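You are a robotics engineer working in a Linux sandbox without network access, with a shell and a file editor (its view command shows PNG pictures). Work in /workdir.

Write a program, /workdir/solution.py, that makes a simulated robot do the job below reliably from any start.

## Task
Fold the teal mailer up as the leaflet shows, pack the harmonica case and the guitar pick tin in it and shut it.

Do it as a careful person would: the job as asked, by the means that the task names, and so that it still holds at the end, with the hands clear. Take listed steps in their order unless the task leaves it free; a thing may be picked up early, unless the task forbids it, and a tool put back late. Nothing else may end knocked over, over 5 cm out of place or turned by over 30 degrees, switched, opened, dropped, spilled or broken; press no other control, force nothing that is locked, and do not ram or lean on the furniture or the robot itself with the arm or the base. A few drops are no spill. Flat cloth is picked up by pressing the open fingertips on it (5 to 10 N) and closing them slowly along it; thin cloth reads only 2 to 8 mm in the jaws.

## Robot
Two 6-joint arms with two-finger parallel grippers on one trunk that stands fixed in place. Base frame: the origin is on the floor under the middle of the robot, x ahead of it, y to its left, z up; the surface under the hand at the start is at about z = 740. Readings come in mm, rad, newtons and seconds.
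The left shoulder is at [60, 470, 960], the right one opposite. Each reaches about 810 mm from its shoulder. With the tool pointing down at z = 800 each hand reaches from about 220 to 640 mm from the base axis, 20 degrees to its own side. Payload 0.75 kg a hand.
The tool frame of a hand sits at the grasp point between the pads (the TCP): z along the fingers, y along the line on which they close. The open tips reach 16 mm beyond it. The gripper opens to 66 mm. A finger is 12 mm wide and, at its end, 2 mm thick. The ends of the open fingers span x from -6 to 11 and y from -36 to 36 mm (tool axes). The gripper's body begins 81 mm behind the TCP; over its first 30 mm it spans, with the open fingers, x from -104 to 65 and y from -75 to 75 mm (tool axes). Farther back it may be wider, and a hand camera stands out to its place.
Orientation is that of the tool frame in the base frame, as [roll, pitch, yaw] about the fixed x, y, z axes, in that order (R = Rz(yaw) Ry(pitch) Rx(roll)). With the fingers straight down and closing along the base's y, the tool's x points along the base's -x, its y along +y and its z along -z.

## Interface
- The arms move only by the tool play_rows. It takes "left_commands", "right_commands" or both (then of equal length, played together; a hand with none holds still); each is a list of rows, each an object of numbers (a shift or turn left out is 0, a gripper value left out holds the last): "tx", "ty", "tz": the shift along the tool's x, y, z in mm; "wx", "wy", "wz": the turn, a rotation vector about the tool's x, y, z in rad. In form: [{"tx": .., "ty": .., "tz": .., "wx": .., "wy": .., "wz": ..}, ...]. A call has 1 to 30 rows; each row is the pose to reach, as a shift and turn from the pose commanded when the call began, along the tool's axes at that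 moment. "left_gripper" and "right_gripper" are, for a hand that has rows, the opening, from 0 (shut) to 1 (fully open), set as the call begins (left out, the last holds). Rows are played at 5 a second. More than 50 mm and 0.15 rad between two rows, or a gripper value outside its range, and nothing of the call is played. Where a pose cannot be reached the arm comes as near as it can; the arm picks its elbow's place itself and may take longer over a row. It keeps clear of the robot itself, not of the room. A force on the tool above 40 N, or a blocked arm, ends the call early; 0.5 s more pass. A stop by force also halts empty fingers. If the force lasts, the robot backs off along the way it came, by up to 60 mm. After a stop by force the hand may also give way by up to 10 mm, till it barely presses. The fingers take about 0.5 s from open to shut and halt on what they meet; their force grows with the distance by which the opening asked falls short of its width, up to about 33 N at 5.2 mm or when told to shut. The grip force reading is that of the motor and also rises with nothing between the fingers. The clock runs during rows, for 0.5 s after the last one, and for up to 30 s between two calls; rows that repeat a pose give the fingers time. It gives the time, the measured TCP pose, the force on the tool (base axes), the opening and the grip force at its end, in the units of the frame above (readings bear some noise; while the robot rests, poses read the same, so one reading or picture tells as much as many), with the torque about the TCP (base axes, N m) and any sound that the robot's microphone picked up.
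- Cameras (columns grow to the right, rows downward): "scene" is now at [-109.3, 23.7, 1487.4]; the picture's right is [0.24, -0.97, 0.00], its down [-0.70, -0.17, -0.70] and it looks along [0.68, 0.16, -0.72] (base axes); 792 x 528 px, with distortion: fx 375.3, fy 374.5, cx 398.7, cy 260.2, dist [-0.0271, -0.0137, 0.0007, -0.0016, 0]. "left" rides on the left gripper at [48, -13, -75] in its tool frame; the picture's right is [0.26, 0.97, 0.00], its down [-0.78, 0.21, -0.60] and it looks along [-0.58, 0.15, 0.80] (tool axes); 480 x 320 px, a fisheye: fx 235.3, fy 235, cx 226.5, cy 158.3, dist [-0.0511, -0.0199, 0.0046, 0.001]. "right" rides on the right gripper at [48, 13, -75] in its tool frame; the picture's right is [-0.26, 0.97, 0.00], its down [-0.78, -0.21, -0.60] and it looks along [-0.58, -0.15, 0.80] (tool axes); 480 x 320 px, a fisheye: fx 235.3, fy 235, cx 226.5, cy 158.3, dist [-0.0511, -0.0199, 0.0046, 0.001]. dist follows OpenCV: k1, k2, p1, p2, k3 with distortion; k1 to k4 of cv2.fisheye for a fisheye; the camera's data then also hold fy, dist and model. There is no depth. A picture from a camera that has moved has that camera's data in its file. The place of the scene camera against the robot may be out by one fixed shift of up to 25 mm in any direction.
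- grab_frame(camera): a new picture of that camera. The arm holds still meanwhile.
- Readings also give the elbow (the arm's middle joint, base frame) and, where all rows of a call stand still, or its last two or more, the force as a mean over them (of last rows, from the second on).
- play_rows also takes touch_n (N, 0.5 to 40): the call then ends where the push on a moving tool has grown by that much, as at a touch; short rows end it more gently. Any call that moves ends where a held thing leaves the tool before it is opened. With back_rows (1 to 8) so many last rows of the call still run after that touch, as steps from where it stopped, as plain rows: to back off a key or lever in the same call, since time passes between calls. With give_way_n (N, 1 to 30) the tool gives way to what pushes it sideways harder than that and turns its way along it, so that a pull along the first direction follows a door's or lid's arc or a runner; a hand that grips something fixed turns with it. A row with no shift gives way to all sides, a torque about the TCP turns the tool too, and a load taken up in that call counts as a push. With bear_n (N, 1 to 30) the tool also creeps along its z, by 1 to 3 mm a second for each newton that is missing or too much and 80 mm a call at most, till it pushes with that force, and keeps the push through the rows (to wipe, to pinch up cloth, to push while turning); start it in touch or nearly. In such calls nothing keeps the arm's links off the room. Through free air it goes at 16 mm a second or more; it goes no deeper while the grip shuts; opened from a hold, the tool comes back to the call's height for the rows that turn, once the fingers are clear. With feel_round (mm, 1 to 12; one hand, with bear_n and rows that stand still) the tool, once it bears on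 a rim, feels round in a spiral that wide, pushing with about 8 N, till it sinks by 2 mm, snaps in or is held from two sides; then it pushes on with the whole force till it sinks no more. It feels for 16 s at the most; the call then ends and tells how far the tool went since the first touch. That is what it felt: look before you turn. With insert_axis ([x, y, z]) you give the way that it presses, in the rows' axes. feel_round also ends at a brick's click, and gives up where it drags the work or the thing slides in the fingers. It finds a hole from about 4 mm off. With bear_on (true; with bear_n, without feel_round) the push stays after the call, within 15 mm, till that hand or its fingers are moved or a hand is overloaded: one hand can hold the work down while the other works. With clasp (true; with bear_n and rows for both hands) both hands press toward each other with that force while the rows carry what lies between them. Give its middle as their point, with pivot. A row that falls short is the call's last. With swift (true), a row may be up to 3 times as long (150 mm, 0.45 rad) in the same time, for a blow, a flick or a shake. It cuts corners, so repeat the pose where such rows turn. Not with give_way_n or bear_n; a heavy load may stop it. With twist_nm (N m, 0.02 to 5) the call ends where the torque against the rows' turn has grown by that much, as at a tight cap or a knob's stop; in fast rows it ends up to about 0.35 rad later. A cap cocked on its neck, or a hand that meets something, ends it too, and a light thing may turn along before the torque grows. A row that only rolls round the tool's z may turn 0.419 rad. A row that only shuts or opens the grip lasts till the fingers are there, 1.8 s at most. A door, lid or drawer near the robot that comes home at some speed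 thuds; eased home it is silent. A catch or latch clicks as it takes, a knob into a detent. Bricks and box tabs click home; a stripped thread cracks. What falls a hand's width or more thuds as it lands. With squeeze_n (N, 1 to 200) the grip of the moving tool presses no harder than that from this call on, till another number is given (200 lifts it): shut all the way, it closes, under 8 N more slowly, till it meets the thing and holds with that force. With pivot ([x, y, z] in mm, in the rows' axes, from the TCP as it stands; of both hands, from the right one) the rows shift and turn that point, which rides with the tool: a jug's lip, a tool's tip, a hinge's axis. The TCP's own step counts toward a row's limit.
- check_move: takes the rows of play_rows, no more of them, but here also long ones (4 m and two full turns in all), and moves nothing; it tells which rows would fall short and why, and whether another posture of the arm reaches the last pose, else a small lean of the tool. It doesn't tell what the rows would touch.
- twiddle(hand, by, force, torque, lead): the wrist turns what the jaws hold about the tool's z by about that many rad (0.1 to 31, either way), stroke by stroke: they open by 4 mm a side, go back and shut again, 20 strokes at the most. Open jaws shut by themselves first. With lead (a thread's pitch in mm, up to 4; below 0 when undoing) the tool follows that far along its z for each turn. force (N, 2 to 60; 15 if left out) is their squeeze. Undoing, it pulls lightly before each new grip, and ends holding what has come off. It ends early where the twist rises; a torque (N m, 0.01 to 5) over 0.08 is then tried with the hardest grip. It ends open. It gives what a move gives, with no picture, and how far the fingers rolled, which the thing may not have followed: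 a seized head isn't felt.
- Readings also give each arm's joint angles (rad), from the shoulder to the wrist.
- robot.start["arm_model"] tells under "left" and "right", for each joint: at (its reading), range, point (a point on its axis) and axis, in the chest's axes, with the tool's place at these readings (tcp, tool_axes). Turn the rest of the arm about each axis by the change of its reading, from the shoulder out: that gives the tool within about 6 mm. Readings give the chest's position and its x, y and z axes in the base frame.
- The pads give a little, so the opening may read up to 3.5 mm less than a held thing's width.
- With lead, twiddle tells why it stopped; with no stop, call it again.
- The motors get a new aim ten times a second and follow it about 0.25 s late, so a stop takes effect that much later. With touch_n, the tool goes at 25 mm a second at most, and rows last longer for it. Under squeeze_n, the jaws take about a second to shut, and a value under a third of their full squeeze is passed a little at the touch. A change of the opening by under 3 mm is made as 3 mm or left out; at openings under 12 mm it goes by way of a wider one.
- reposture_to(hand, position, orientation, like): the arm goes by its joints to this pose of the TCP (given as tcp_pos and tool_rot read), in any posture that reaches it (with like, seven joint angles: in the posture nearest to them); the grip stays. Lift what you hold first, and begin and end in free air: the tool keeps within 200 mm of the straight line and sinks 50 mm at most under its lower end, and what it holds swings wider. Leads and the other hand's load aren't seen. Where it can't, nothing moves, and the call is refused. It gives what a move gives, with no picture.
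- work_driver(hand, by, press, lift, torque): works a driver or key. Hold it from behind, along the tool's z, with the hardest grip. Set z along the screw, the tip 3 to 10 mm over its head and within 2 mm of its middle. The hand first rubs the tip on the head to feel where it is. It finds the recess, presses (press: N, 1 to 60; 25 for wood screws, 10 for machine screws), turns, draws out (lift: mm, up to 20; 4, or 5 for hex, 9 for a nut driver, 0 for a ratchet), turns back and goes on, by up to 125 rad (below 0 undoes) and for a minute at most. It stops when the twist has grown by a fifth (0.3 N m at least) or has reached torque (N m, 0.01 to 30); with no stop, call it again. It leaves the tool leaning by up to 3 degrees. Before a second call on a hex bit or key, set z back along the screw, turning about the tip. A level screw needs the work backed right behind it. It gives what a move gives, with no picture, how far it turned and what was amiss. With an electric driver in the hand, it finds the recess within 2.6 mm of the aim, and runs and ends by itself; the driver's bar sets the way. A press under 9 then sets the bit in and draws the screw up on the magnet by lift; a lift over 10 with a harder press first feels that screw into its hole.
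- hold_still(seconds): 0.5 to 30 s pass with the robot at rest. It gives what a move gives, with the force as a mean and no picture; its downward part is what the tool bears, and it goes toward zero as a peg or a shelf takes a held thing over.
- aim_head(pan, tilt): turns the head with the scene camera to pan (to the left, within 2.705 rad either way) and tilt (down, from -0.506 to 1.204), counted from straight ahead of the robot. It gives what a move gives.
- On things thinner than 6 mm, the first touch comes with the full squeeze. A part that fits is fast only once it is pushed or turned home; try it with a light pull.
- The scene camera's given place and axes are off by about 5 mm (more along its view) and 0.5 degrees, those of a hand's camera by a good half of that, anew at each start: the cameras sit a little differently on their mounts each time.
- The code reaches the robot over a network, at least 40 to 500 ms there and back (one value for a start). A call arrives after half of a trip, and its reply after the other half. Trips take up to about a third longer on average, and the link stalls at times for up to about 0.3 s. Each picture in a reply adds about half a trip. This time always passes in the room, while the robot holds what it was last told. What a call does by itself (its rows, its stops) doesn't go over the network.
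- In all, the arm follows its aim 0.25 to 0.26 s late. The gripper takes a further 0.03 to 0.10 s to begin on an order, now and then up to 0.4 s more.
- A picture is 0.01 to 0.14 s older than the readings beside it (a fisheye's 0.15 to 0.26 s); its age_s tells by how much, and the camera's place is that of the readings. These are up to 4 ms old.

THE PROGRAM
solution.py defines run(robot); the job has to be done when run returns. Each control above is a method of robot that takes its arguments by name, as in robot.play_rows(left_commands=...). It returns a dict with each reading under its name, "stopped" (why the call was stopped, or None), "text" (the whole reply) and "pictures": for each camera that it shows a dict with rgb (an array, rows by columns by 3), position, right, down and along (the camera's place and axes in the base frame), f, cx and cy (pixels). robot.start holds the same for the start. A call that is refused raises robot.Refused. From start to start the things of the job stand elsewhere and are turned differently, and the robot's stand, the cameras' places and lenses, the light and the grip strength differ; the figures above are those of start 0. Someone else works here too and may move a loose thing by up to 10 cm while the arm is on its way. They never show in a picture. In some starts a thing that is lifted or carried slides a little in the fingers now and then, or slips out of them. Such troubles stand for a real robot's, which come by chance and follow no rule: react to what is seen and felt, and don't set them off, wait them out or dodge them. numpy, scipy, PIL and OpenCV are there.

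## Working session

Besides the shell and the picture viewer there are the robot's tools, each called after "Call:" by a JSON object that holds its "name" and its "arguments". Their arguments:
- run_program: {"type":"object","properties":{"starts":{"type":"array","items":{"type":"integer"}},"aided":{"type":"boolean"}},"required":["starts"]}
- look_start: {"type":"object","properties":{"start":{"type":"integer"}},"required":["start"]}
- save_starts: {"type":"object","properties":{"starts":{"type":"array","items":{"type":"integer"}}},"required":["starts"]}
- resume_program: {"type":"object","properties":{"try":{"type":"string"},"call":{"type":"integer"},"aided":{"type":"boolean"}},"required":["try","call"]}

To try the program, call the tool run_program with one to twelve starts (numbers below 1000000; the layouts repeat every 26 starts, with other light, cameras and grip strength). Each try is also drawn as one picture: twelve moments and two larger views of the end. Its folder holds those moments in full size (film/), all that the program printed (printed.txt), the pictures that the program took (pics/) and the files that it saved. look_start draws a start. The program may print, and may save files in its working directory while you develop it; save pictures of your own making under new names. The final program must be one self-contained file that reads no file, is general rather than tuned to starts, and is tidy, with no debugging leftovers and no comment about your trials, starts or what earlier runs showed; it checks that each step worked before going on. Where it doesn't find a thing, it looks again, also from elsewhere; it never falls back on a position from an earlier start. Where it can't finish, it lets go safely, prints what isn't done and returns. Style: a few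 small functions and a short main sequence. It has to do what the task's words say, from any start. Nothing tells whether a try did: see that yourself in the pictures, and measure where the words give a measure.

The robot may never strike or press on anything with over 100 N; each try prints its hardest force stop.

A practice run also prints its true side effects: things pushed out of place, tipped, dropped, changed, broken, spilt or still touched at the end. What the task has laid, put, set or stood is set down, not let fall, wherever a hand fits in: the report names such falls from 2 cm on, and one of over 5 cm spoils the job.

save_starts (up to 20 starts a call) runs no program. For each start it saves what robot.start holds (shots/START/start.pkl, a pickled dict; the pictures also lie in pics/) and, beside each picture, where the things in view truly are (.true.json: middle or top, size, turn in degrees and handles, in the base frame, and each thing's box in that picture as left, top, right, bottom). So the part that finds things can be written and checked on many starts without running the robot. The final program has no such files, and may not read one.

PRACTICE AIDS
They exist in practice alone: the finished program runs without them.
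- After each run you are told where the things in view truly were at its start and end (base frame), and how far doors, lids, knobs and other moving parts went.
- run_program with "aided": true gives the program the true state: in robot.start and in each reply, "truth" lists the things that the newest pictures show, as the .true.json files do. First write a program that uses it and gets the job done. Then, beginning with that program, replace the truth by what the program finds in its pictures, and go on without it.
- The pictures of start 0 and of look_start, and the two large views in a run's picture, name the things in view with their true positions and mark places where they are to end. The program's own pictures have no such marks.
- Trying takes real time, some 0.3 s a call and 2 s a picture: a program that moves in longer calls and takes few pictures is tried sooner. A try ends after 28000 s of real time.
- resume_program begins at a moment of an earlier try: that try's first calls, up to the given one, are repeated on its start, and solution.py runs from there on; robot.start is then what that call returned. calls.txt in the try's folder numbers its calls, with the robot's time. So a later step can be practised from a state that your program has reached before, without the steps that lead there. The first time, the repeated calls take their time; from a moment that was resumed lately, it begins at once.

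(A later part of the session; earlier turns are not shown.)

Call:
{"name": "run_program", "arguments": {"starts": [140,141,142,144,145,147,148,150,151,152,154,155]}}

```text
start 140: the program ran to its end; ended at 144 s after 100 calls; force stops 0; side effects: none; picture: runs/052_start140/film.png
truly, at the start (base frame, mm): teal mailer middle [285.0, -74.0, 741.0], turned -64.0 degrees; harmonica case middle [410.0, 313.0, 751.0], turned 60.0 degrees; teal mailer inside top [289.0, -72.0, 743.0], turned -64.0 degrees; guitar pick tin middle [309.0, -355.0, 749.0], turned -140.0 degrees; teal mailer left back ear middle [313.0, 61.0, 741.0], turned to 0.0 degrees (shut 90.0, open 0.0); teal mailer left lid wing middle [394.0, 93.0, 741.0], turned to 0.0 degrees (shut 90.0, open 0.0); teal mailer back wall middle [363.0, -35.0, 741.0], turned to -0.0 degrees (shut 90.0, open 0.0); teal mailer lid middle [439.0, 2.0, 741.0], turned to -0.0 degrees (shut 90.0, open 0.0); teal mailer left outer wall middle [231.0, 35.0, 741.0], turned to -0.0 degrees (shut 90.0, open 0.0); teal mailer right inner wall middle [371.0, -246.0, 741.0], turned to 0.0 degrees (shut 90.0, open 0.0); teal mailer left wall top middle [215.0, 67.0, 741.0], turned to -0.0 degrees (shut 90.0, open 0.0); teal mailer right wall top middle [355.0, -214.0, 741.0], turned to 0.0 degrees (shut 90.0, open 0.0); teal mailer left inner wall middle [200.0, 98.0, 741.0], turned to 0.0 degrees (shut 90.0, open 0.0); teal mailer right outer wall middle [339.0, -182.0, 741.0], turned to -0.0 degrees (shut 90.0, open 0.0); teal mailer tuck flap middle [511.0, 39.0, 741.0], turned to -0.0 degrees (shut 90.0, open 0.0); teal mailer right front ear middle [257.0, -209.0, 741.0], turned to -0.0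 degrees (shut 90.0, open 0.0)
truly, at the end (base frame, mm): teal mailer middle [285.0, -74.0, 741.0], turned -64.0 degrees; harmonica case middle [410.0, 313.0, 751.0], turned 60.0 degrees; teal mailer inside top [289.0, -72.0, 743.0], turned -64.0 degrees; guitar pick tin middle [309.0, -355.0, 749.0], turned -140.0 degrees; teal mailer right wall top middle [355.0, -214.0, 741.0], turned to 0.0 degrees (shut 90.0, open 0.0); teal mailer right inner wall middle [371.0, -246.0, 741.0], turned to 0.0 degrees (shut 90.0, open 0.0); teal mailer right outer wall middle [339.0, -182.0, 741.0], turned to -0.0 degrees (shut 90.0, open 0.0); teal mailer right front ear middle [257.0, -209.0, 741.0], turned to -0.0 degrees (shut 90.0, open 0.0); teal mailer right back ear middle [410.0, -133.0, 741.0], turned to 0.0 degrees (shut 90.0, open 0.0); teal mailer left lid wing middle [394.0, 93.0, 741.0], turned to 0.0 degrees (shut 90.0, open 0.0); teal mailer left back ear middle [313.0, 61.0, 741.0], turned to 0.0 degrees (shut 90.0, open 0.0); teal mailer front wall middle [208.0, -112.0, 741.0], turned to 0.0 degrees (shut 90.0, open 0.0); teal mailer left inner wall middle [200.0, 98.0, 741.0], turned to 0.0 degrees (shut 90.0, open 0.0); teal mailer left wall top middle [215.0, 67.0, 741.0], turned to -0.0 degrees (shut 90.0, open 0.0); teal mailer back wall middle [363.0, -35.0, 741.0], turned to -0.0 degrees (shut 90.0, open 0.0); teal mailer right lid wing middle [484.0, -88.0, 741.0], turned to 0.0 degrees (shut 90.0, open 0.0)
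truly, parts that move: teal mailer left back ear turns from 90 (shut) to 0 (open) degrees: 0 at the start, 0 to 0 on the way, 0 at the end; teal mailer left lid wing turns from 90 (shut) to 0 (open) degrees: 0 at the start, 0 to 0 on the way, 0 at the end; teal mailer back wall turns from 90 (shut) to 0 (open) degrees: -0 at the start, -0 to -0 on the way, -0 at the end; teal mailer lid turns from 90 (shut) to 0 (open) degrees: -0 at the start, -0 to -0 on the way, -0 at the end; teal mailer left outer wall turns from 90 (shut) to 0 (open) degrees: -0 at the start, -0 to -0 on the way, -0 at the end; teal mailer right inner wall turns from 90 (shut) to 0 (open) degrees: 0 at the start, 0 to 0 on the way, 0 at the end; teal mailer left wall top turns from 90 (shut) to 0 (open) degrees: -0 at the start, -0 to -0 on the way, -0 at the end; teal mailer right wall top turns from 90 (shut) to 0 (open) degrees: 0 at the start, 0 to 0 on the way, 0 at the end
move the harmonica case aside: the harmonica case isn't seen
move the harmonica case aside: the harmonica case isn't seen
move the harmonica case aside: the harmonica case isn't seen
move the harmonica case aside: the harmonica case isn't seen
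Not done: move the harmonica case aside, move the pick tin aside, fold the back wall, fold the front wall, fold the left back ear, fold the left front ear, fold the right back ear, fold the right front ear, raise the right side, raise the left side, fold the side walls, seat the side walls, fold the tuck flap, fold the left wing, fold the right wing, pack the pick tin, push the pick tin forward, pack the harmonica case, shut the lid

start 141: the program ran to its end; ended at 918 s after 632 calls; force stops 0; side effects: none; picture: runs/052_start141/film.png
truly, at the start (base frame, mm): teal mailer middle [410.0, 76.0, 741.0], turned -53.0 degrees; harmonica case middle [408.0, 436.0, 751.0], turned 106.0 degrees; teal mailer inside top [413.0, 78.0, 743.0], turned -53.0 degrees; guitar pick tin middle [374.0, -218.0, 749.0], turned -98.0 degrees; teal mailer front wall middle [341.0, 24.0, 741.0], turned to 0.0 degrees (shut 90.0, open 0.0); teal mailer right front ear middle [407.0, -62.0, 741.0], turned to -0.0 degrees (shut 90.0, open 0.0); teal mailer left front ear middle [277.0, 112.0, 741.0], turned to -0.0 degrees (shut 90.0, open 0.0); teal mailer left lid wing middle [487.0, 260.0, 741.0], turned to 0.0 degrees (shut 90.0, open 0.0); teal mailer right outer wall middle [483.0, -21.0, 741.0], turned to -0.0 degrees (shut 90.0, open 0.0); teal mailer left back ear middle [413.0, 214.0, 741.0], turned to 0.0 degrees (shut 90.0, open 0.0); teal mailer right wall top middle [504.0, -50.0, 741.0], turned to 0.0 degrees (shut 90.0, open 0.0); teal mailer right inner wall middle [525.0, -78.0, 741.0], turned to 0.0 degrees (shut 90.0, open 0.0); teal mailer left inner wall middle [295.0, 230.0, 741.0], turned to 0.0 degrees (shut 90.0, open 0.0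); teal mailer left outer wall middle [338.0, 173.0, 741.0], turned to -0.0 degrees (shut 90.0, open 0.0); teal mailer left wall top middle [316.0, 202.0, 741.0], turned to 0.0 degrees (shut 90.0, open 0.0); teal mailer lid middle [547.0, 179.0, 741.0], turned to -0.0 degrees (shut 90.0, open 0.0)
truly, at the end (base frame, mm): teal mailer middle [381.0, -2.0, 741.0], turned -90.0 degrees; teal mailer right wall top middle [381.0, -88.0, 806.0], turned to 93.7 degrees (shut 90.0, open 0.0); teal mailer left wall top middle [381.0, 83.0, 806.0], turned to 93.6 degrees (shut 90.0, open 0.0); teal mailer right outer wall middle [381.0, -91.0, 774.0], turned to 89.6 degrees (shut 90.0, open 0.0); teal mailer right lid wing middle [382.0, -80.0, 780.0], turned to 89.1 degrees (shut 90.0, open 0.0); teal mailer right inner wall middle [381.0, -84.0, 774.0], turned to 85.7 degrees (shut 90.0, open 0.0); teal mailer left outer wall middle [381.0, 86.0, 774.0], turned to 89.6 degrees (shut 90.0, open 0.0); teal mailer left inner wall middle [381.0, 79.0, 774.0], turned to 85.7 degrees (shut 90.0, open 0.0); teal mailer lid middle [381.0, -2.0, 804.0], turned to 91.5 degrees (shut 90.0, open 0.0); teal mailer front wall middle [326.0, -2.0, 774.0], turned to 89.4 degrees (shut 90.0, open 0.0); teal mailer tuck flap middle [330.0, -2.0, 773.0], turned to 88.1 degrees (shut 90.0, open 0.0); teal mailer back wall middle [434.0, -3.0, 774.0], turned to 91.0 degrees (shut 90.0, open 0.0); linen napkin middle [673.0, -415.0, 757.0], its own corners [[694.0, -399.0, 741.0], [716.0, -496.0, 743.0], [737.0, -489.0, 761.0], [678.0, -281.0, 741.0]], 28% lying open; mailer leaflet middle [771.0, 219.0, 873.0], turned -82.0 degrees
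truly, parts that move: teal mailer front wall turns from 90 (shut) to 0 (open) degrees: 0 at the start, 0 to 151 on the way, 89.4 at the end; teal mailer right front ear turns from 90 (shut) to 0 (open) degrees: -0 at the start, -43.7 to 172 on the way, 89.5 at the end; teal mailer left front ear turns from 90 (shut) to 0 (open) degrees: -0 at the start, -43.7 to 172 on the way, 89.5 at the end; teal mailer left lid wing turns from 90 (shut) to 0 (open) degrees: 0 at the start, -1.5 to 121.1 on the way, 89.1 at the end; teal mailer right outer wall turns from 90 (shut) to 0 (open) degrees: -0 at the start, -0 to 90.6 on the way, 89.6 at the end; teal mailer left back ear turns from 90 (shut) to 0 (open) degrees: 0 at the start, -78.1 to 172 on the way, 89.5 at the end; teal mailer right wall top turns from 90 (shut) to 0 (open) degrees: 0 at the start, -6 to 98.2 on the way, 93.7 at the end; teal mailer right inner wall turns from 90 (shut) to 0 (open) degrees: 0 at the start, 0 to 109.2 on the way, 85.7 at the end
pack the pick tin: the guitar pick tin isn't in the fingers
The mailer is packed and shut.

start 142: the program ran to its end; ended at 1192 s after 675 calls; force stops 0; side effects: none; picture: runs/052_start142/film.png
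truly, at the start (base frame, mm): teal mailer middle [326.0, -19.0, 741.0], turned -69.0 degrees; harmonica case middle [279.0, 373.0, 751.0], turned -6.0 degrees; teal mailer inside top [330.0, -18.0, 743.0], turned -69.0 degrees; guitar pick tin middle [421.0, -290.0, 749.0], turned 99.0 degrees; teal mailer right outer wall middle [369.0, -132.0, 741.0], turned to -0.0 degrees (shut 90.0, open 0.0); teal mailer right front ear middle [285.0, -151.0, 741.0], turned to -0.0 degrees (shut 90.0, open 0.0); teal mailer right wall top middle [382.0, -166.0, 741.0], turned to 0.0 degrees (shut 90.0, open 0.0); teal mailer left back ear middle [367.0, 113.0, 741.0], turned to 0.0 degrees (shut 90.0, open 0.0); teal mailer left lid wing middle [451.0, 136.0, 741.0], turned to 0.0 degrees (shut 90.0, open 0.0); teal mailer right inner wall middle [394.0, -199.0, 741.0], turned to 0.0 degrees (shut 90.0, open 0.0); teal mailer front wall middle [246.0, -49.0, 741.0], turned to 0.0 degrees (shut 90.0, open 0.0); teal mailer right back ear middle [444.0, -91.0, 741.0], turned to 0.0 degrees (shut 90.0, open 0.0); teal mailer left inner wall middle [258.0, 161.0, 741.0], turned to 0.0 degrees (shut 90.0, open 0.0); teal mailer left wall top middle [271.0, 128.0, 741.0], turned to 0.0 degrees (shut 90.0, open 0.0); teal mailer left outer wall middle [283.0, 94.0, 741.0], turned to -0.0 degrees (shut 90.0, open 0.0); teal mailer back wall middle [407.0, 12.0, 741.0], turned to -0.0 degrees (shut 90.0, open 0.0)
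truly, at the end (base frame, mm): teal mailer middle [385.0, -9.0, 741.0], turned -91.0 degrees; teal mailer right wall top middle [384.0, -94.0, 806.0], turned to 93.1 degrees (shut 90.0, open 0.0); teal mailer left wall top middle [387.0, 76.0, 806.0], turned to 92.9 degrees (shut 90.0, open 0.0); teal mailer right outer wall middle [384.0, -98.0, 774.0], turned to 89.6 degrees (shut 90.0, open 0.0); teal mailer right inner wall middle [384.0, -90.0, 774.0], turned to 86.3 degrees (shut 90.0, open 0.0); teal mailer right lid wing middle [386.0, -86.0, 780.0], turned to 89.1 degrees (shut 90.0, open 0.0); teal mailer left outer wall middle [387.0, 79.0, 774.0], turned to 89.6 degrees (shut 90.0, open 0.0); teal mailer left inner wall middle [387.0, 72.0, 774.0], turned to 86.4 degrees (shut 90.0, open 0.0); teal mailer lid middle [386.0, -9.0, 804.0], turned to 91.5 degrees (shut 90.0, open 0.0); teal mailer front wall middle [331.0, -8.0, 774.0], turned to 89.3 degrees (shut 90.0, open 0.0); linen napkin middle [693.0, -433.0, 757.0], its own corners [[713.0, -416.0, 741.0], [741.0, -511.0, 743.0], [761.0, -503.0, 761.0], [690.0, -299.0, 741.0]], 28% lying open
truly, parts that move: teal mailer right outer wall turns from 90 (shut) to 0 (open) degrees: -0 at the start, -0 to 90.6 on the way, 89.6 at the end; teal mailer right front ear turns from 90 (shut) to 0 (open) degrees: -0 at the start, -34.5 to 172 on the way, 89.5 at the end; teal mailer right wall top turns from 90 (shut) to 0 (open) degrees: 0 at the start, -6.6 to 97.8 on the way, 93.1 at the end; teal mailer left back ear turns from 90 (shut) to 0 (open) degrees: 0 at the start, -77.7 to 172 on the way, 89.5 at the end; teal mailer left lid wing turns from 90 (shut) to 0 (open) degrees: 0 at the start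, -1.5 to 117 on the way, 89.1 at the end; teal mailer right inner wall turns from 90 (shut) to 0 (open) degrees: 0 at the start, 0 to 108.3 on the way, 86.3 at the end; teal mailer front wall turns from 90 (shut) to 0 (open) degrees: 0 at the start, 0 to 148.7 on the way, 89.3 at the end; teal mailer right back ear turns from 90 (shut) to 0 (open) degrees: 0 at the start, -77.7 to 172 on the way, 89.5 at the end
move the harmonica case aside: the harmonica case isn't in the fingers
The mailer is packed and shut.

start 144: the program ran to its end; ended at 999 s after 642 calls; force stops 0; side effects: none; picture: runs/052_start144/film.png
truly, at the start (base frame, mm): teal mailer middle [356.0, 27.0, 741.0], turned -72.0 degrees; harmonica case middle [397.0, 344.0, 751.0], turned 177.0 degrees; teal mailer inside top [359.0, 28.0, 743.0], turned -72.0 degrees; guitar pick tin middle [372.0, -333.0, 749.0], turned 8.0 degrees; teal mailer right front ear middle [309.0, -103.0, 741.0], turned to -0.0 degrees (shut 90.0, open 0.0); teal mailer right outer wall middle [394.0, -88.0, 741.0], turned to -0.0 degrees (shut 90.0, open 0.0); teal mailer right wall top middle [405.0, -122.0, 741.0], turned to 0.0 degrees (shut 90.0, open 0.0); teal mailer left back ear middle [402.0, 157.0, 741.0], turned to 0.0 degrees (shut 90.0, open 0.0); teal mailer right inner wall middle [416.0, -155.0, 741.0], turned to 0.0 degrees (shut 90.0, open 0.0); teal mailer left lid wing middle [486.0, 177.0, 741.0], turned to 0.0 degrees (shut 90.0, open 0.0); teal mailer left wall top middle [306.0, 176.0, 741.0], turned to 0.0 degrees (shut 90.0, open 0.0); teal mailer left inner wall middle [295.0, 209.0, 741.0], turned to 0.0 degrees (shut 90.0, open 0.0); teal mailer left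 outer wall middle [317.0, 142.0, 741.0], turned to -0.0 degrees (shut 90.0, open 0.0); teal mailer front wall middle [274.0, 0.0, 741.0], turned to 0.0 degrees (shut 90.0, open 0.0); teal mailer right back ear middle [471.0, -49.0, 741.0], turned to 0.0 degrees (shut 90.0, open 0.0); teal mailer back wall middle [438.0, 54.0, 741.0], turned to -0.0 degrees (shut 90.0, open 0.0)
truly, at the end (base frame, mm): teal mailer middle [379.0, -3.0, 741.0], turned -92.0 degrees; teal mailer right wall top middle [376.0, -88.0, 806.0], turned to 93.6 degrees (shut 90.0, open 0.0); teal mailer left wall top middle [382.0, 82.0, 806.0], turned to 93.3 degrees (shut 90.0, open 0.0); teal mailer right outer wall middle [376.0, -92.0, 774.0], turned to 89.6 degrees (shut 90.0, open 0.0); teal mailer left outer wall middle [382.0, 85.0, 774.0], turned to 89.6 degrees (shut 90.0, open 0.0); teal mailer right lid wing middle [378.0, -81.0, 780.0], turned to 89.1 degrees (shut 90.0, open 0.0); teal mailer right inner wall middle [376.0, -85.0, 774.0], turned to 85.8 degrees (shut 90.0, open 0.0); teal mailer left inner wall middle [382.0, 78.0, 774.0], turned to 86.1 degrees (shut 90.0, open 0.0); teal mailer lid middle [380.0, -3.0, 804.0], turned to 91.5 degrees (shut 90.0, open 0.0); teal mailer front wall middle [325.0, -2.0, 774.0], turned to 89.4 degrees (shut 90.0, open 0.0); teal mailer back wall middle [432.0, -5.0, 774.0], turned to 91.0 degrees (shut 90.0, open 0.0); linen napkin middle [570.0, -567.0, 757.0], its own corners [[594.0, -556.0, 741.0], [597.0, -655.0, 743.0], [618.0, -653.0, 761.0], [602.0, -438.0, 741.0]], 28% lying open
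truly, parts that move: teal mailer right front ear turns from 90 (shut) to 0 (open) degrees: -0 at the start, -57.7 to 172 on the way, 89.7 at the end; teal mailer right outer wall turns from 90 (shut) to 0 (open) degrees: -0 at the start, -0 to 90.6 on the way, 89.6 at the end; teal mailer right wall top turns from 90 (shut) to 0 (open) degrees: 0 at the start, 0 to 98.8 on the way, 93.6 at the end; teal mailer left back ear turns from 90 (shut) to 0 (open) degrees: 0 at the start, -77.8 to 172 on the way, 89.5 at the end; teal mailer right inner wall turns from 90 (shut) to 0 (open) degrees: 0 at the start, -9.8 to 107.2 on the way, 85.8 at the end; teal mailer left lid wing turns from 90 (shut) to 0 (open) degrees: 0 at the start, -1.5 to 119.1 on the way, 89.1 at the end; teal mailer left wall top turns from 90 (shut) to 0 (open) degrees: 0 at the start, -5.9 to 99 on the way, 93.3 at the end; teal mailer left inner wall turns from 90 (shut) to 0 (open) degrees: 0 at the start, 0 to 108.7 on the way, 86.1 at the end
The mailer is packed and shut.

start 145: the program ran to its end; ended at 1173 s after 651 calls; force stops 0; side effects: none; picture: runs/052_start145/film.png
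truly, at the start (base frame, mm): teal mailer middle [433.0, 105.0, 741.0], turned -53.0 degrees; harmonica case middle [389.0, 384.0, 751.0], turned -47.0 degrees; teal mailer inside top [436.0, 107.0, 743.0], turned -53.0 degrees; guitar pick tin middle [487.0, -266.0, 749.0], turned -118.0 degrees; teal mailer left outer wall middle [360.0, 201.0, 741.0], turned to -0.0 degrees (shut 90.0, open 0.0); teal mailer left wall top middle [338.0, 229.0, 741.0], turned to 0.0 degrees (shut 90.0, open 0.0); teal mailer left inner wall middle [317.0, 258.0, 741.0], turned to 0.0 degrees (shut 90.0, open 0.0); teal mailer left back ear middle [435.0, 243.0, 741.0], turned to 0.0 degrees (shut 90.0, open 0.0); teal mailer left front ear middle [300.0, 140.0, 741.0], turned to -0.0 degrees (shut 90.0, open 0.0); teal mailer back wall middle [502.0, 157.0, 741.0], turned to -0.0 degrees (shut 90.0, open 0.0); teal mailer front wall middle [365.0, 52.0, 741.0], turned to 0.0 degrees (shut 90.0, open 0.0); teal mailer left lid wing middle [509.0, 289.0, 741.0], turned to 0.0 degrees (shut 90.0, open 0.0); teal mailer right front ear middle [431.0, -34.0, 741.0], turned to -0.0 degrees (shut 90.0, open 0.0); teal mailer lid middle [570.0, 208.0, 741.0], turned to -0.0 degrees (shut 90.0, open 0.0); teal mailer right outer wall middle [507.0, 8.0, 741.0], turned to -0.0 degrees (shut 90.0, open 0.0); teal mailer right wall top middle [528.0, -20.0, 741.0], turned to 0.0 degrees (shut 90.0, open 0.0)
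truly, at the end (base frame, mm): teal mailer middle [379.0, -6.0, 741.0], turned -90.0 degrees; teal mailer right wall top middle [380.0, -92.0, 806.0], turned to 93.5 degrees (shut 90.0, open 0.0); teal mailer left wall top middle [379.0, 79.0, 806.0], turned to 93.6 degrees (shut 90.0, open 0.0); teal mailer right outer wall middle [380.0, -95.0, 774.0], turned to 89.6 degrees (shut 90.0, open 0.0); teal mailer right lid wing middle [381.0, -84.0, 780.0], turned to 89.1 degrees (shut 90.0, open 0.0); teal mailer right inner wall middle [380.0, -88.0, 774.0], turned to 85.8 degrees (shut 90.0, open 0.0); teal mailer left outer wall middle [379.0, 82.0, 774.0], turned to 89.6 degrees (shut 90.0, open 0.0); teal mailer left inner wall middle [379.0, 75.0, 774.0], turned to 85.8 degrees (shut 90.0, open 0.0); teal mailer lid middle [380.0, -6.0, 804.0], turned to 91.5 degrees (shut 90.0, open 0.0); teal mailer front wall middle [325.0, -7.0, 774.0], turned to 89.4 degrees (shut 90.0, open 0.0); teal mailer back wall middle [433.0, -6.0, 774.0], turned to 91.0 degrees (shut 90.0, open 0.0)
truly, parts that move: teal mailer left outer wall turns from 90 (shut) to 0 (open) degrees: -0 at the start, -0 to 90.6 on the way, 89.6 at the end; teal mailer left wall top turns from 90 (shut) to 0 (open) degrees: 0 at the start, -5 to 98.8 on the way, 93.6 at the end; teal mailer left inner wall turns from 90 (shut) to 0 (open) degrees: 0 at the start, 0 to 109.5 on the way, 85.8 at the end; teal mailer left back ear turns from 90 (shut) to 0 (open) degrees: 0 at the start, -77.4 to 172 on the way, 89.5 at the end; teal mailer left front ear turns from 90 (shut) to 0 (open) degrees: -0 at the start, -58.5 to 172 on the way, 89.8 at the end; teal mailer back wall turns from 90 (shut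) to 0 (open) degrees: -0 at the start, -0 to 160.9 on the way, 91 at the end; teal mailer front wall turns from 90 (shut) to 0 (open) degrees: 0 at the start, 0 to 155.1 on the way, 89.4 at the end; teal mailer left lid wing turns from 90 (shut) to 0 (open) degrees: 0 at the start, -1.4 to 121.2 on the way, 89.1 at the end
The mailer is packed and shut.

start 147: the program ran to its end; ended at 902 s after 624 calls; force stops 0; side effects: none; picture: runs/052_start147/film.png
truly, at the start (base frame, mm): teal mailer middle [346.0, -91.0, 741.0], turned -139.0 degrees; harmonica case middle [460.0, 216.0, 751.0], turned -164.0 degrees; teal mailer inside top [349.0, -94.0, 743.0], turned -139.0 degrees; guitar pick tin middle [308.0, -391.0, 749.0], turned 116.0 degrees; teal mailer right lid wing middle [382.0, -287.0, 741.0], turned to 0.0 degrees (shut 90.0, open 0.0); teal mailer right back ear middle [320.0, -227.0, 741.0], turned to 0.0 degrees (shut 90.0, open 0.0); teal mailer lid middle [458.0, -221.0, 741.0], turned to -0.0 degrees (shut 90.0, open 0.0); teal mailer back wall middle [403.0, -157.0, 741.0], turned to -0.0 degrees (shut 90.0, open 0.0); teal mailer tuck flap middle [512.0, -282.0, 741.0], turned to -0.0 degrees (shut 90.0, open 0.0); teal mailer right outer wall middle [255.0, -171.0, 741.0], turned to -0.0 degrees (shut 90.0, open 0.0); teal mailer right wall top middle [228.0, -194.0, 741.0], turned to 0.0 degrees (shut 90.0, open 0.0); teal mailer left lid wing middle [535.0, -155.0, 741.0], turned to 0.0 degrees (shut 90.0, open 0.0); teal mailer right inner wall middle [201.0, -217.0, 741.0], turned to 0.0 degrees (shut 90.0, open 0.0); teal mailer front wall middle [289.0, -26.0, 741.0], turned to 0.0 degrees (shut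 90.0, open 0.0); teal mailer left front ear middle [372.0, 44.0, 741.0], turned to -0.0 degrees (shut 90.0, open 0.0); teal mailer left back ear middle [484.0, -84.0, 741.0], turned to 0.0 degrees (shut 90.0, open 0.0)
truly, at the end (base frame, mm): teal mailer middle [384.0, -3.0, 741.0], turned -91.0 degrees; teal mailer right wall top middle [382.0, -88.0, 806.0], turned to 93.6 degrees (shut 90.0, open 0.0); teal mailer left wall top middle [386.0, 83.0, 806.0], turned to 93.0 degrees (shut 90.0, open 0.0); teal mailer right outer wall middle [382.0, -91.0, 774.0], turned to 89.6 degrees (shut 90.0, open 0.0); teal mailer right inner wall middle [382.0, -84.0, 774.0], turned to 85.8 degrees (shut 90.0, open 0.0); teal mailer left outer wall middle [386.0, 86.0, 774.0], turned to 89.6 degrees (shut 90.0, open 0.0); teal mailer left inner wall middle [386.0, 79.0, 774.0], turned to 86.4 degrees (shut 90.0, open 0.0); teal mailer lid middle [384.0, -3.0, 804.0], turned to 91.5 degrees (shut 90.0, open 0.0); teal mailer front wall middle [330.0, -2.0, 774.0], turned to 89.4 degrees (shut 90.0, open 0.0); teal mailer back wall middle [437.0, -4.0, 774.0], turned to 91.0 degrees (shut 90.0, open 0.0); blue shorts middle [685.0, 430.0, 766.0], its own corners (two of the hem, then the upper outer ends) [[618.0, 476.0, 741.0], [791.0, 440.0, 741.0], [674.0, 428.0, 761.0], [672.0, 459.0, 768.0]], the middle of its top edge [626.0, 487.0, 765.0], 21% lying open; mailer leaflet middle [759.0, -174.0, 873.0], turned -109.0 degrees
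truly, parts that move: teal mailer right lid wing turns from 90 (shut) to 0 (open) degrees: 0 at the start, 0 to 124.3 on the way, 89.1 at the end; teal mailer right back ear turns from 90 (shut) to 0 (open) degrees: 0 at the start, -77.2 to 172 on the way, 89.5 at the end; teal mailer lid turns from 90 (shut) to 0 (open) degrees: -0 at the start, -84 to 91.5 on the way, 91.5 at the end; teal mailer back wall turns from 90 (shut) to 0 (open) degrees: -0 at the start, -0 to 160.8 on the way, 91 at the end; teal mailer tuck flap turns from 90 (shut) to 0 (open) degrees: -0 at the start, -0 to 132.2 on the way, 88.1 at the end; teal mailer right outer wall turns from 90 (shut) to 0 (open) degrees: -0 at the start, -0 to 90.6 on the way, 89.6 at the end; teal mailer right wall top turns from 90 (shut) to 0 (open) degrees: 0 at the start, -5.8 to 99.1 on the way, 93.6 at the end; teal mailer left lid wing turns from 90 (shut) to 0 (open) degrees: 0 at the start, -1.4 to 116.3 on the way, 89.1 at the end
The mailer is packed and shut.

start 148: the program ran to its end; ended at 961 s after 647 calls; force stops 0; side effects: none; picture: runs/052_start148/film.png
truly, at the start (base frame, mm): teal mailer middle [309.0, 73.0, 741.0], turned -78.0 degrees; harmonica case middle [332.0, 385.0, 751.0], turned -158.0 degrees; teal mailer inside top [313.0, 74.0, 743.0], turned -78.0 degrees; guitar pick tin middle [333.0, -287.0, 749.0], turned -79.0 degrees; teal mailer left back ear middle [371.0, 197.0, 741.0], turned to 0.0 degrees (shut 90.0, open 0.0); teal mailer right wall top middle [341.0, -80.0, 741.0], turned to 0.0 degrees (shut 90.0, open 0.0); teal mailer right inner wall middle [348.0, -115.0, 741.0], turned to 0.0 degrees (shut 90.0, open 0.0);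 teal mailer left outer wall middle [285.0, 192.0, 741.0], turned to -0.0 degrees (shut 90.0, open 0.0); teal mailer left wall top middle [278.0, 227.0, 741.0], turned to 0.0 degrees (shut 90.0, open 0.0); teal mailer right outer wall middle [334.0, -45.0, 741.0], turned to -0.0 degrees (shut 90.0, open 0.0); teal mailer left lid wing middle [457.0, 207.0, 741.0], turned to 0.0 degrees (shut 90.0, open 0.0); teal mailer left inner wall middle [271.0, 262.0, 741.0], turned to 0.0 degrees (shut 90.0, open 0.0); teal mailer back wall middle [394.0, 91.0, 741.0], turned to -0.0 degrees (shut 90.0, open 0.0); teal mailer right front ear middle [248.0, -50.0, 741.0], turned to -0.0 degrees (shut 90.0, open 0.0); teal mailer right back ear middle [415.0, -16.0, 741.0], turned to 0.0 degrees (shut 90.0, open 0.0); teal mailer lid middle [477.0, 108.0, 741.0], turned to -0.0 degrees (shut 90.0, open 0.0)
truly, at the end (base frame, mm): teal mailer middle [378.0, -5.0, 741.0], turned -91.0 degrees; teal mailer right wall top middle [377.0, -90.0, 806.0], turned to 93.5 degrees (shut 90.0, open 0.0); teal mailer left wall top middle [379.0, 81.0, 806.0], turned to 93.0 degrees (shut 90.0, open 0.0); teal mailer right outer wall middle [377.0, -93.0, 774.0], turned to 89.6 degrees (shut 90.0, open 0.0); teal mailer right lid wing middle [379.0, -82.0, 780.0], turned to 89.1 degrees (shut 90.0, open 0.0); teal mailer right inner wall middle [377.0, -86.0, 774.0], turned to 85.9 degrees (shut 90.0, open 0.0); teal mailer left outer wall middle [379.0, 84.0, 774.0], turned to 89.6 degrees (shut 90.0, open 0.0); teal mailer left inner wall middle [379.0, 77.0, 774.0], turned to 86.3 degrees (shut 90.0, open 0.0); teal mailer lid middle [379.0, -5.0, 804.0], turned to 91.5 degrees (shut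 90.0, open 0.0); teal mailer front wall middle [324.0, -4.0, 774.0], turned to 89.4 degrees (shut 90.0, open 0.0); teal mailer back wall middle [432.0, -5.0, 774.0], turned to 91.0 degrees (shut 90.0, open 0.0); linen napkin middle [539.0, -521.0, 757.0], its own corners [[562.0, -509.0, 741.0], [567.0, -608.0, 743.0], [588.0, -605.0, 761.0], [567.0, -390.0, 741.0]], 28% lying open; mailer leaflet middle [726.0, -69.0, 873.0], turned -94.0 degrees
truly, parts that move: teal mailer left back ear turns from 90 (shut) to 0 (open) degrees: 0 at the start, -78 to 172 on the way, 89.5 at the end; teal mailer right wall top turns from 90 (shut) to 0 (open) degrees: 0 at the start, -6.7 to 96.5 on the way, 93.5 at the end; teal mailer right inner wall turns from 90 (shut) to 0 (open) degrees: 0 at the start, 0 to 109.5 on the way, 85.9 at the end; teal mailer left outer wall turns from 90 (shut) to 0 (open) degrees: -0 at the start, -0 to 90.6 on the way, 89.6 at the end; teal mailer left wall top turns from 90 (shut) to 0 (open) degrees: 0 at the start, -6 to 95.9 on the way, 93 at the end; teal mailer right outer wall turns from 90 (shut) to 0 (open) degrees: -0 at the start, -0 to 90.6 on the way, 89.6 at the end; teal mailer left lid wing turns from 90 (shut) to 0 (open) degrees: 0 at the start, -1.5 to 115.6 on the way, 89.1 at the end; teal mailer left inner wall turns from 90 (shut) to 0 (open) degrees: 0 at the start, 0 to 109.7 on the way, 86.3 at the end
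move the pick tin aside: stopped in row 6 (right hand): the held thing left the tool; the commanded pose is now the measured one
The mailer is packed and shut.

start 150: the program ran to its end; ended at 937 s after 632 calls; force stops 0; side effects: none; picture: runs/052_start150/film.png
truly, at the start (base frame, mm): teal mailer middle [363.0, -15.0, 741.0], turned -87.0 degrees; harmonica case middle [394.0, 390.0, 751.0], turned -150.0 degrees; teal mailer inside top [367.0, -15.0, 743.0], turned -87.0 degrees; guitar pick tin middle [342.0, -290.0, 750.0], turned 175.0 degrees; teal mailer left wall top middle [354.0, 142.0, 741.0], turned to 0.0 degrees (shut 90.0, open 0.0); teal mailer left outer wall middle [356.0, 106.0, 741.0], turned to -0.0 degrees (shut 90.0, open 0.0); teal mailer left inner wall middle [352.0, 177.0, 741.0], turned to 0.0 degrees (shut 90.0, open 0.0); teal mailer right front ear middle [285.0, -128.0, 741.0], turned to -0.0 degrees (shut 90.0, open 0.0); teal mailer left front ear middle [272.0, 89.0, 741.0], turned to -0.0 degrees (shut 90.0, open 0.0); teal mailer front wall middle [277.0, -20.0, 741.0], turned to 0.0 degrees (shut 90.0, open 0.0); teal mailer right outer wall middle [370.0, -136.0, 741.0], turned to -0.0 degrees (shut 90.0, open 0.0); teal mailer left back ear middle [442.0, 99.0, 741.0], turned to 0.0 degrees (shut 90.0, open 0.0); teal mailer right wall top middle [372.0, -171.0, 741.0], turned to 0.0 degrees (shut 90.0, open 0.0); teal mailer right inner wall middle [374.0, -207.0, 741.0], turned to 0.0 degrees (shut 90.0, open 0.0); teal mailer right back ear middle [454.0, -119.0, 741.0], turned to 0.0 degrees (shut 90.0, open 0.0); teal mailer back wall middle [450.0, -10.0, 741.0], turned to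 -0.0 degrees (shut 90.0, open 0.0)
truly, at the end (base frame, mm): teal mailer middle [382.0, 8.0, 741.0], turned -95.0 degrees; teal mailer left wall top middle [390.0, 93.0, 806.0], turned to 93.0 degrees (shut 90.0, open 0.0); teal mailer right wall top middle [374.0, -77.0, 806.0], turned to 93.0 degrees (shut 90.0, open 0.0); teal mailer left outer wall middle [390.0, 96.0, 774.0], turned to 89.6 degrees (shut 90.0, open 0.0); teal mailer right outer wall middle [374.0, -80.0, 774.0], turned to 89.6 degrees (shut 90.0, open 0.0); teal mailer left inner wall middle [389.0, 89.0, 774.0], turned to 86.4 degrees (shut 90.0, open 0.0); teal mailer right inner wall middle [374.0, -73.0, 774.0], turned to 86.4 degrees (shut 90.0, open 0.0); teal mailer lid middle [382.0, 8.0, 804.0], turned to 91.5 degrees (shut 90.0, open 0.0); teal mailer front wall middle [328.0, 13.0, 774.0], turned to 89.3 degrees (shut 90.0, open 0.0); teal mailer back wall middle [435.0, 3.0, 774.0], turned to 91.0 degrees (shut 90.0, open 0.0); linen napkin middle [654.0, -438.0, 757.0], its own corners [[676.0, -424.0, 741.0], [694.0, -521.0, 743.0], [714.0, -515.0, 761.0], [665.0, -305.0, 741.0]], 28% lying open
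truly, parts that move: teal mailer left wall top turns from 90 (shut) to 0 (open) degrees: 0 at the start, -6.1 to 97.8 on the way, 93 at the end; teal mailer left outer wall turns from 90 (shut) to 0 (open) degrees: -0 at the start, -0 to 90.6 on the way, 89.6 at the end; teal mailer left inner wall turns from 90 (shut) to 0 (open) degrees: 0 at the start, 0 to 109.1 on the way, 86.4 at the end; teal mailer right front ear turns from 90 (shut) to 0 (open) degrees: -0 at the start, -51.4 to 172 on the way, 89.5 at the end; teal mailer left front ear turns from 90 (shut) to 0 (open) degrees: -0 at the start, -51.4 to 172 on the way, 89.8 at the end; teal mailer front wall turns from 90 (shut) to 0 (open) degrees: 0 at the start, 0 to 153 on the way, 89.3 at the end; teal mailer right outer wall turns from 90 (shut) to 0 (open) degrees: -0 at the start, -0 to 90.6 on the way, 89.6 at the end; teal mailer left back ear turns from 90 (shut) to 0 (open) degrees: 0 at the start, -76.9 to 172 on the way, 89.5 at the end
The mailer is packed and shut.

start 151: the program ran to its end; ended at 1183 s after 655 calls; force stops 0; side effects: none; picture: runs/052_start151/film.png
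truly, at the start (base frame, mm): teal mailer middle [366.0, 99.0, 741.0], turned -65.0 degrees; harmonica case middle [284.0, 413.0, 751.0], turned -135.0 degrees; teal mailer inside top [369.0, 101.0, 743.0], turned -65.0 degrees; guitar pick tin middle [415.0, -245.0, 749.0], turned -177.0 degrees; teal mailer left back ear middle [396.0, 234.0, 741.0], turned to 0.0 degrees (shut 90.0, open 0.0); teal mailer left outer wall middle [314.0, 208.0, 741.0], turned to -0.0 degrees (shut 90.0, open 0.0); teal mailer left wall top middle [299.0, 241.0, 741.0], turned to 0.0 degrees (shut 90.0, open 0.0); teal mailer left inner wall middle [284.0, 273.0, 741.0], turned to 0.0 degrees (shut 90.0, open 0.0); teal mailer right front ear middle [335.0, -36.0, 741.0], turned to -0.0 degrees (shut 90.0, open 0.0); teal mailer back wall middle [444.0, 136.0, 741.0], turned to -0.0 degrees (shut 90.0, open 0.0); teal mailer left lid wing middle [478.0, 263.0, 741.0], turned to 0.0 degrees (shut 90.0, open 0.0); teal mailer left front ear middle [242.0, 161.0, 741.0], turned to -0.0 degrees (shut 90.0, open 0.0); teal mailer front wall middle [288.0, 62.0, 741.0], turned to 0.0 degrees (shut 90.0, open 0.0); teal mailer right outer wall middle [417.0, -11.0, 741.0], turned to -0.0 degrees (shut 90.0, open 0.0); teal mailer lid middle [521.0, 172.0, 741.0], turned to -0.0 degrees (shut 90.0, open 0.0); teal mailer right wall top middle [432.0, -43.0, 741.0], turned to 0.0 degrees (shut 90.0, open 0.0)
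truly, at the end (base frame, mm): teal mailer middle [384.0, -2.0, 741.0], turned -92.0 degrees; teal mailer right wall top middle [381.0, -87.0, 806.0], turned to 93.0 degrees (shut 90.0, open 0.0); teal mailer left wall top middle [387.0, 84.0, 806.0], turned to 93.0 degrees (shut 90.0, open 0.0); teal mailer right outer wall middle [380.0, -90.0, 774.0], turned to 89.6 degrees (shut 90.0, open 0.0); teal mailer left outer wall middle [388.0, 87.0, 774.0], turned to 89.6 degrees (shut 90.0, open 0.0); teal mailer right inner wall middle [381.0, -83.0, 774.0], turned to 86.4 degrees (shut 90.0, open 0.0); teal mailer left inner wall middle [387.0, 80.0, 774.0], turned to 86.4 degrees (shut 90.0, open 0.0); teal mailer lid middle [384.0, -2.0, 804.0], turned to 91.5 degrees (shut 90.0, open 0.0); teal mailer front wall middle [330.0, 1.0, 774.0], turned to 89.4 degrees (shut 90.0, open 0.0); teal mailer back wall middle [437.0, -4.0, 774.0], turned to 91.0 degrees (shut 90.0, open 0.0); mailer leaflet middle [762.0, 231.0, 873.0], turned -75.0 degrees; linen napkin middle [738.0, -360.0, 757.0], its own corners [[756.0, -341.0, 741.0], [792.0, -434.0, 743.0], [812.0, -424.0, 761.0], [723.0, -227.0, 741.0]], 28% lying open
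truly, parts that move: teal mailer left back ear turns from 90 (shut) to 0 (open) degrees: 0 at the start, -77.6 to 172 on the way, 89.5 at the end; teal mailer left outer wall turns from 90 (shut) to 0 (open) degrees: -0 at the start, -0 to 90.6 on the way, 89.6 at the end; teal mailer left wall top turns from 90 (shut) to 0 (open) degrees: 0 at the start, -6.1 to 98.7 on the way, 93 at the end; teal mailer left inner wall turns from 90 (shut) to 0 (open) degrees: 0 at the start, 0 to 109.5 on the way, 86.4 at the end; teal mailer right front ear turns from 90 (shut) to 0 (open) degrees: -0 at the start, -46.8 to 172 on the way, 89.5 at the end; teal mailer back wall turns from 90 (shut) to 0 (open) degrees: -0 at the start, -0 to 160.9 on the way, 91 at the end; teal mailer left lid wing turns from 90 (shut) to 0 (open) degrees: 0 at the start, -1.4 to 121.3 on the way, 89.1 at the end; teal mailer left front ear turns from 90 (shut) to 0 (open) degrees: -0 at the start, -46.8 to 172 on the way, 90 at the end
move the pick tin aside: stopped in row 5 (right hand): the held thing left the tool; the commanded pose is now the measured one
move the pick tin aside: stopped in row 7 (right hand): the held thing left the tool; the commanded pose is now the measured one
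The mailer is packed and shut.

start 152: the program ran to its end; ended at 927 s after 625 calls; force stops 0; side effects: none; picture: runs/052_start152/film.png
truly, at the start (base frame, mm): teal mailer middle [329.0, -122.0, 741.0], turned -119.0 degrees; harmonica case middle [375.0, 241.0, 751.0], turned -105.0 degrees; teal mailer inside top [333.0, -124.0, 743.0], turned -119.0 degrees; guitar pick tin middle [241.0, -427.0, 749.0], turned 64.0 degrees; teal mailer left front ear middle [306.0, 14.0, 741.0], turned to -0.0 degrees (shut 90.0, open 0.0); teal mailer right lid wing middle [431.0, -292.0, 741.0], turned to 0.0 degrees (shut 90.0, open 0.0); teal mailer left wall top middle [404.0, 16.0, 741.0], turned to 0.0 degrees (shut 90.0, open 0.0); teal mailer left inner wall middle [421.0, 47.0, 741.0], turned to 0.0 degrees (shut 90.0, open 0.0); teal mailer left outer wall middle [387.0, -16.0, 741.0], turned to -0.0 degrees (shut 90.0, open 0.0); teal mailer right back ear middle [352.0, -258.0, 741.0], turned to 0.0 degrees (shut 90.0, open 0.0); teal mailer front wall middle [253.0, -81.0, 741.0], turned to 0.0 degrees (shut 90.0, open 0.0); teal mailer lid middle [480.0, -204.0, 741.0], turned to -0.0 degrees (shut 90.0, open 0.0); teal mailer left back ear middle [456.0, -67.0, 741.0], turned to 0.0 degrees (shut 90.0, open 0.0); teal mailer tuck flap middle [551.0, -243.0, 741.0], turned to -0.0 degrees (shut 90.0, open 0.0); teal mailer right wall top middle [254.0, -260.0, 741.0], turned to 0.0 degrees (shut 90.0, open 0.0); teal mailer right inner wall middle [237.0, -291.0, 741.0], turned to 0.0 degrees (shut 90.0, open 0.0)
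truly, at the end (base frame, mm): teal mailer middle [380.0, 5.0, 741.0], turned -93.0 degrees; teal mailer right wall top middle [376.0, -80.0, 806.0], turned to 93.7 degrees (shut 90.0, open 0.0); teal mailer left wall top middle [384.0, 90.0, 806.0], turned to 93.1 degrees (shut 90.0, open 0.0); teal mailer right outer wall middle [375.0, -84.0, 774.0], turned to 89.6 degrees (shut 90.0, open 0.0); teal mailer left outer wall middle [384.0, 93.0, 774.0], turned to 89.6 degrees (shut 90.0, open 0.0); teal mailer right inner wall middle [376.0, -77.0, 774.0], turned to 85.7 degrees (shut 90.0, open 0.0); teal mailer left inner wall middle [384.0, 86.0, 774.0], turned to 86.2 degrees (shut 90.0, open 0.0); teal mailer lid middle [380.0, 5.0, 804.0], turned to 91.5 degrees (shut 90.0, open 0.0); teal mailer front wall middle [326.0, 7.0, 774.0], turned to 89.3 degrees (shut 90.0, open 0.0); blue shorts middle [598.0, 442.0, 766.0], its own corners (two of the hem, then the upper outer ends) [[527.0, 483.0, 741.0], [702.0, 460.0, 741.0], [586.0, 439.0, 761.0], [582.0, 470.0, 768.0]], the middle of its top edge [534.0, 494.0, 764.0], 21% lying open; mailer leaflet middle [727.0, -131.0, 873.0], turned -100.0 degrees
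truly, parts that move: teal mailer left front ear turns from 90 (shut) to 0 (open) degrees: -0 at the start, -45 to 172 on the way, 89.8 at the end; teal mailer right lid wing turns from 90 (shut) to 0 (open) degrees: 0 at the start, 0 to 120.6 on the way, 89.1 at the end; teal mailer left wall top turns from 90 (shut) to 0 (open) degrees: 0 at the start, -4.6 to 98.8 on the way, 93.1 at the end; teal mailer left inner wall turns from 90 (shut) to 0 (open) degrees: 0 at the start, 0 to 107.5 on the way, 86.2 at the end; teal mailer left outer wall turns from 90 (shut) to 0 (open) degrees: -0 at the start, -0 to 90.5 on the way, 89.6 at the end; teal mailer right back ear turns from 90 (shut) to 0 (open) degrees: 0 at the start, -77.8 to 172 on the way, 89.5 at the end; teal mailer front wall turns from 90 (shut) to 0 (open) degrees: 0 at the start, 0 to 151.2 on the way, 89.3 at the end; teal mailer lid turns from 90 (shut) to 0 (open) degrees: -0 at the start, -83.3 to 91.5 on the way, 91.5 at the end
The mailer is packed and shut.

start 154: the program ran to its end; ended at 1011 s after 644 calls; force stops 0; side effects: none; picture: runs/052_start154/film.png
truly, at the start (base frame, mm): teal mailer middle [372.0, 116.0, 741.0], turned -48.0 degrees; harmonica case middle [312.0, 451.0, 751.0], turned -34.0 degrees; teal mailer inside top [375.0, 119.0, 743.0], turned -48.0 degrees; guitar pick tin middle [381.0, -186.0, 749.0], turned 47.0 degrees; teal mailer front wall middle [307.0, 59.0, 741.0], turned to 0.0 degrees (shut 90.0, open 0.0); teal mailer left back ear middle [364.0, 254.0, 741.0], turned to 0.0 degrees (shut 90.0, open 0.0); teal mailer right front ear middle [380.0, -22.0, 741.0], turned to -0.0 degrees (shut 90.0, open 0.0);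 teal mailer left outer wall middle [292.0, 207.0, 741.0], turned to -0.0 degrees (shut 90.0, open 0.0); teal mailer left wall top middle [268.0, 234.0, 741.0], turned to 0.0 degrees (shut 90.0, open 0.0); teal mailer left inner wall middle [245.0, 260.0, 741.0], turned to 0.0 degrees (shut 90.0, open 0.0); teal mailer left lid wing middle [433.0, 305.0, 741.0], turned to 0.0 degrees (shut 90.0, open 0.0); teal mailer back wall middle [437.0, 174.0, 741.0], turned to -0.0 degrees (shut 90.0, open 0.0); teal mailer left front ear middle [236.0, 141.0, 741.0], turned to -0.0 degrees (shut 90.0, open 0.0); teal mailer right outer wall middle [452.0, 26.0, 741.0], turned to -0.0 degrees (shut 90.0, open 0.0); teal mailer right wall top middle [476.0, -1.0, 741.0], turned to 0.0 degrees (shut 90.0, open 0.0); teal mailer lid middle [500.0, 230.0, 741.0], turned to -0.0 degrees (shut 90.0, open 0.0)
truly, at the end (base frame, mm): teal mailer middle [373.0, 2.0, 741.0], turned -92.0 degrees; teal mailer left wall top middle [376.0, 87.0, 806.0], turned to 93.8 degrees (shut 90.0, open 0.0); teal mailer right wall top middle [370.0, -83.0, 806.0], turned to 94.0 degrees (shut 90.0, open 0.0); teal mailer left outer wall middle [376.0, 91.0, 774.0], turned to 89.6 degrees (shut 90.0, open 0.0); teal mailer right outer wall middle [370.0, -86.0, 774.0], turned to 89.6 degrees (shut 90.0, open 0.0); teal mailer left inner wall middle [375.0, 84.0, 774.0], turned to 85.6 degrees (shut 90.0, open 0.0); teal mailer right lid wing middle [372.0, -75.0, 780.0], turned to 89.1 degrees (shut 90.0, open 0.0); teal mailer right inner wall middle [370.0, -79.0, 774.0], turned to 85.4 degrees (shut 90.0, open 0.0); teal mailer lid middle [373.0, 2.0, 804.0], turned to 91.5 degrees (shut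 90.0, open 0.0); teal mailer front wall middle [319.0, 4.0, 774.0], turned to 89.3 degrees (shut 90.0, open 0.0); linen napkin middle [696.0, -335.0, 757.0], its own corners [[715.0, -318.0, 741.0], [746.0, -412.0, 743.0], [766.0, -403.0, 761.0], [689.0, -202.0, 741.0]], 28% lying open
truly, parts that move: teal mailer front wall turns from 90 (shut) to 0 (open) degrees: 0 at the start, 0 to 152.8 on the way, 89.3 at the end; teal mailer left back ear turns from 90 (shut) to 0 (open) degrees: 0 at the start, -78.1 to 172 on the way, 89.5 at the end; teal mailer right front ear turns from 90 (shut) to 0 (open) degrees: -0 at the start, -50.7 to 172 on the way, 89.5 at the end; teal mailer left outer wall turns from 90 (shut) to 0 (open) degrees: -0 at the start, -0 to 90.6 on the way, 89.6 at the end; teal mailer left wall top turns from 90 (shut) to 0 (open) degrees: 0 at the start, -5.9 to 99 on the way, 93.8 at the end; teal mailer left inner wall turns from 90 (shut) to 0 (open) degrees: 0 at the start, 0 to 109.1 on the way, 85.6 at the end; teal mailer left lid wing turns from 90 (shut) to 0 (open) degrees: 0 at the start, -1.5 to 119.2 on the way, 89.1 at the end; teal mailer back wall turns from 90 (shut) to 0 (open) degrees: -0 at the start, -0 to 161.1 on the way, 91.2 at the end
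move the harmonica case aside: the harmonica case isn't in the fingers
The mailer is packed and shut.

start 155: the program ran to its end; ended at 1167 s after 677 calls; force stops 0; side effects: none; picture: runs/052_start155/film.png
truly, at the start (base frame, mm): teal mailer middle [351.0, -75.0, 741.0], turned -96.0 degrees; harmonica case middle [411.0, 291.0, 751.0], turned 160.0 degrees; teal mailer inside top [355.0, -76.0, 743.0], turned -96.0 degrees; guitar pick tin middle [272.0, -352.0, 749.0], turned -163.0 degrees; teal mailer right back ear middle [424.0, -192.0, 741.0], turned to 0.0 degrees (shut 90.0, open 0.0); teal mailer right lid wing middle [511.0, -194.0, 741.0], turned to 0.0 degrees (shut 90.0, open 0.0); teal mailer right inner wall middle [331.0, -266.0, 741.0], turned to 0.0 degrees (shut 90.0, open 0.0); teal mailer right wall top middle [334.0, -231.0, 741.0], turned to 0.0 degrees (shut 90.0, open 0.0); teal mailer right outer wall middle [338.0, -195.0, 741.0], turned to -0.0 degrees (shut 90.0, open 0.0); teal mailer back wall middle [437.0, -84.0, 741.0], turned to -0.0 degrees (shut 90.0, open 0.0); teal mailer lid middle [522.0, -93.0, 741.0], turned to -0.0 degrees (shut 90.0, open 0.0); teal mailer left front ear middle [278.0, 42.0, 741.0], turned to -0.0 degrees (shut 90.0, open 0.0); teal mailer right front ear middle [255.0, -174.0, 741.0], turned to -0.0 degrees (shut 90.0, open 0.0); teal mailer tuck flap middle [602.0, -102.0, 741.0], turned to -0.0 degrees (shut 90.0, open 0.0); teal mailer left outer wall middle [364.0, 45.0, 741.0], turned to -0.0 degrees (shut 90.0, open 0.0); teal mailer left wall top middle [368.0, 81.0, 741.0], turned to 0.0 degrees (shut 90.0, open 0.0)
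truly, at the end (base frame, mm): teal mailer middle [383.0, 5.0, 741.0], turned -92.0 degrees; teal mailer left wall top middle [386.0, 90.0, 806.0], turned to 93.8 degrees (shut 90.0, open 0.0); teal mailer right wall top middle [380.0, -81.0, 806.0], turned to 93.5 degrees (shut 90.0, open 0.0); teal mailer left outer wall middle [386.0, 93.0, 774.0], turned to 89.6 degrees (shut 90.0, open 0.0); teal mailer right outer wall middle [380.0, -84.0, 774.0], turned to 89.6 degrees (shut 90.0, open 0.0); teal mailer left inner wall middle [386.0, 86.0, 774.0], turned to 85.6 degrees (shut 90.0, open 0.0); teal mailer right inner wall middle [381.0, -77.0, 774.0], turned to 85.9 degrees (shut 90.0, open 0.0); teal mailer lid middle [384.0, 5.0, 804.0], turned to 91.5 degrees (shut 90.0, open 0.0); teal mailer front wall middle [329.0, 6.0, 774.0], turned to 89.4 degrees (shut 90.0, open 0.0); teal mailer tuck flap middle [332.0, 6.0, 773.0], turned to 88.1 degrees (shut 90.0, open 0.0); teal mailer back wall middle [437.0, 3.0, 774.0], turned to 91.0 degrees (shut 90.0, open 0.0); linen napkin middle [543.0, -562.0, 757.0], its own corners [[566.0, -550.0, 741.0], [572.0, -649.0, 743.0], [593.0, -646.0, 761.0], [570.0, -431.0, 741.0]], 28% lying open; mailer leaflet middle [737.0, -131.0, 873.0], turned -100.0 degrees; blue shorts middle [574.0, 558.0, 766.0], its own corners (two of the hem, then the upper outer ends) [[501.0, 594.0, 741.0], [677.0, 583.0, 741.0], [562.0, 554.0, 761.0], [556.0, 585.0, 768.0]], the middle of its top edge [507.0, 606.0, 765.0], 21% lying open
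truly, parts that move: teal mailer right back ear turns from 90 (shut) to 0 (open) degrees: 0 at the start, -77.9 to 172 on the way, 89.5 at the end; teal mailer right lid wing turns from 90 (shut) to 0 (open) degrees: 0 at the start, 0 to 118.1 on the way, 89.1 at the end; teal mailer right inner wall turns from 90 (shut) to 0 (open) degrees: 0 at the start, 0 to 108.8 on the way, 85.9 at the end; teal mailer right wall top turns from 90 (shut) to 0 (open) degrees: 0 at the start, -6.3 to 98.8 on the way, 93.5 at the end; teal mailer right outer wall turns from 90 (shut) to 0 (open) degrees: -0 at the start, -0 to 90.6 on the way, 89.6 at the end; teal mailer back wall turns from 90 (shut) to 0 (open) degrees: -0 at the start, -0 to 161 on the way, 91 at the end; teal mailer lid turns from 90 (shut) to 0 (open) degrees: -0 at the start, -84.3 to 91.5 on the way, 91.5 at the end; teal mailer left front ear turns from 90 (shut) to 0 (open) degrees: -0 at the start, -51.4 to 172 on the way, 89.5 at the end
move the harmonica case aside: stopped in row 10 (left hand): the held thing left the tool; the commanded pose is now the measured one
The mailer is packed and shut.
```

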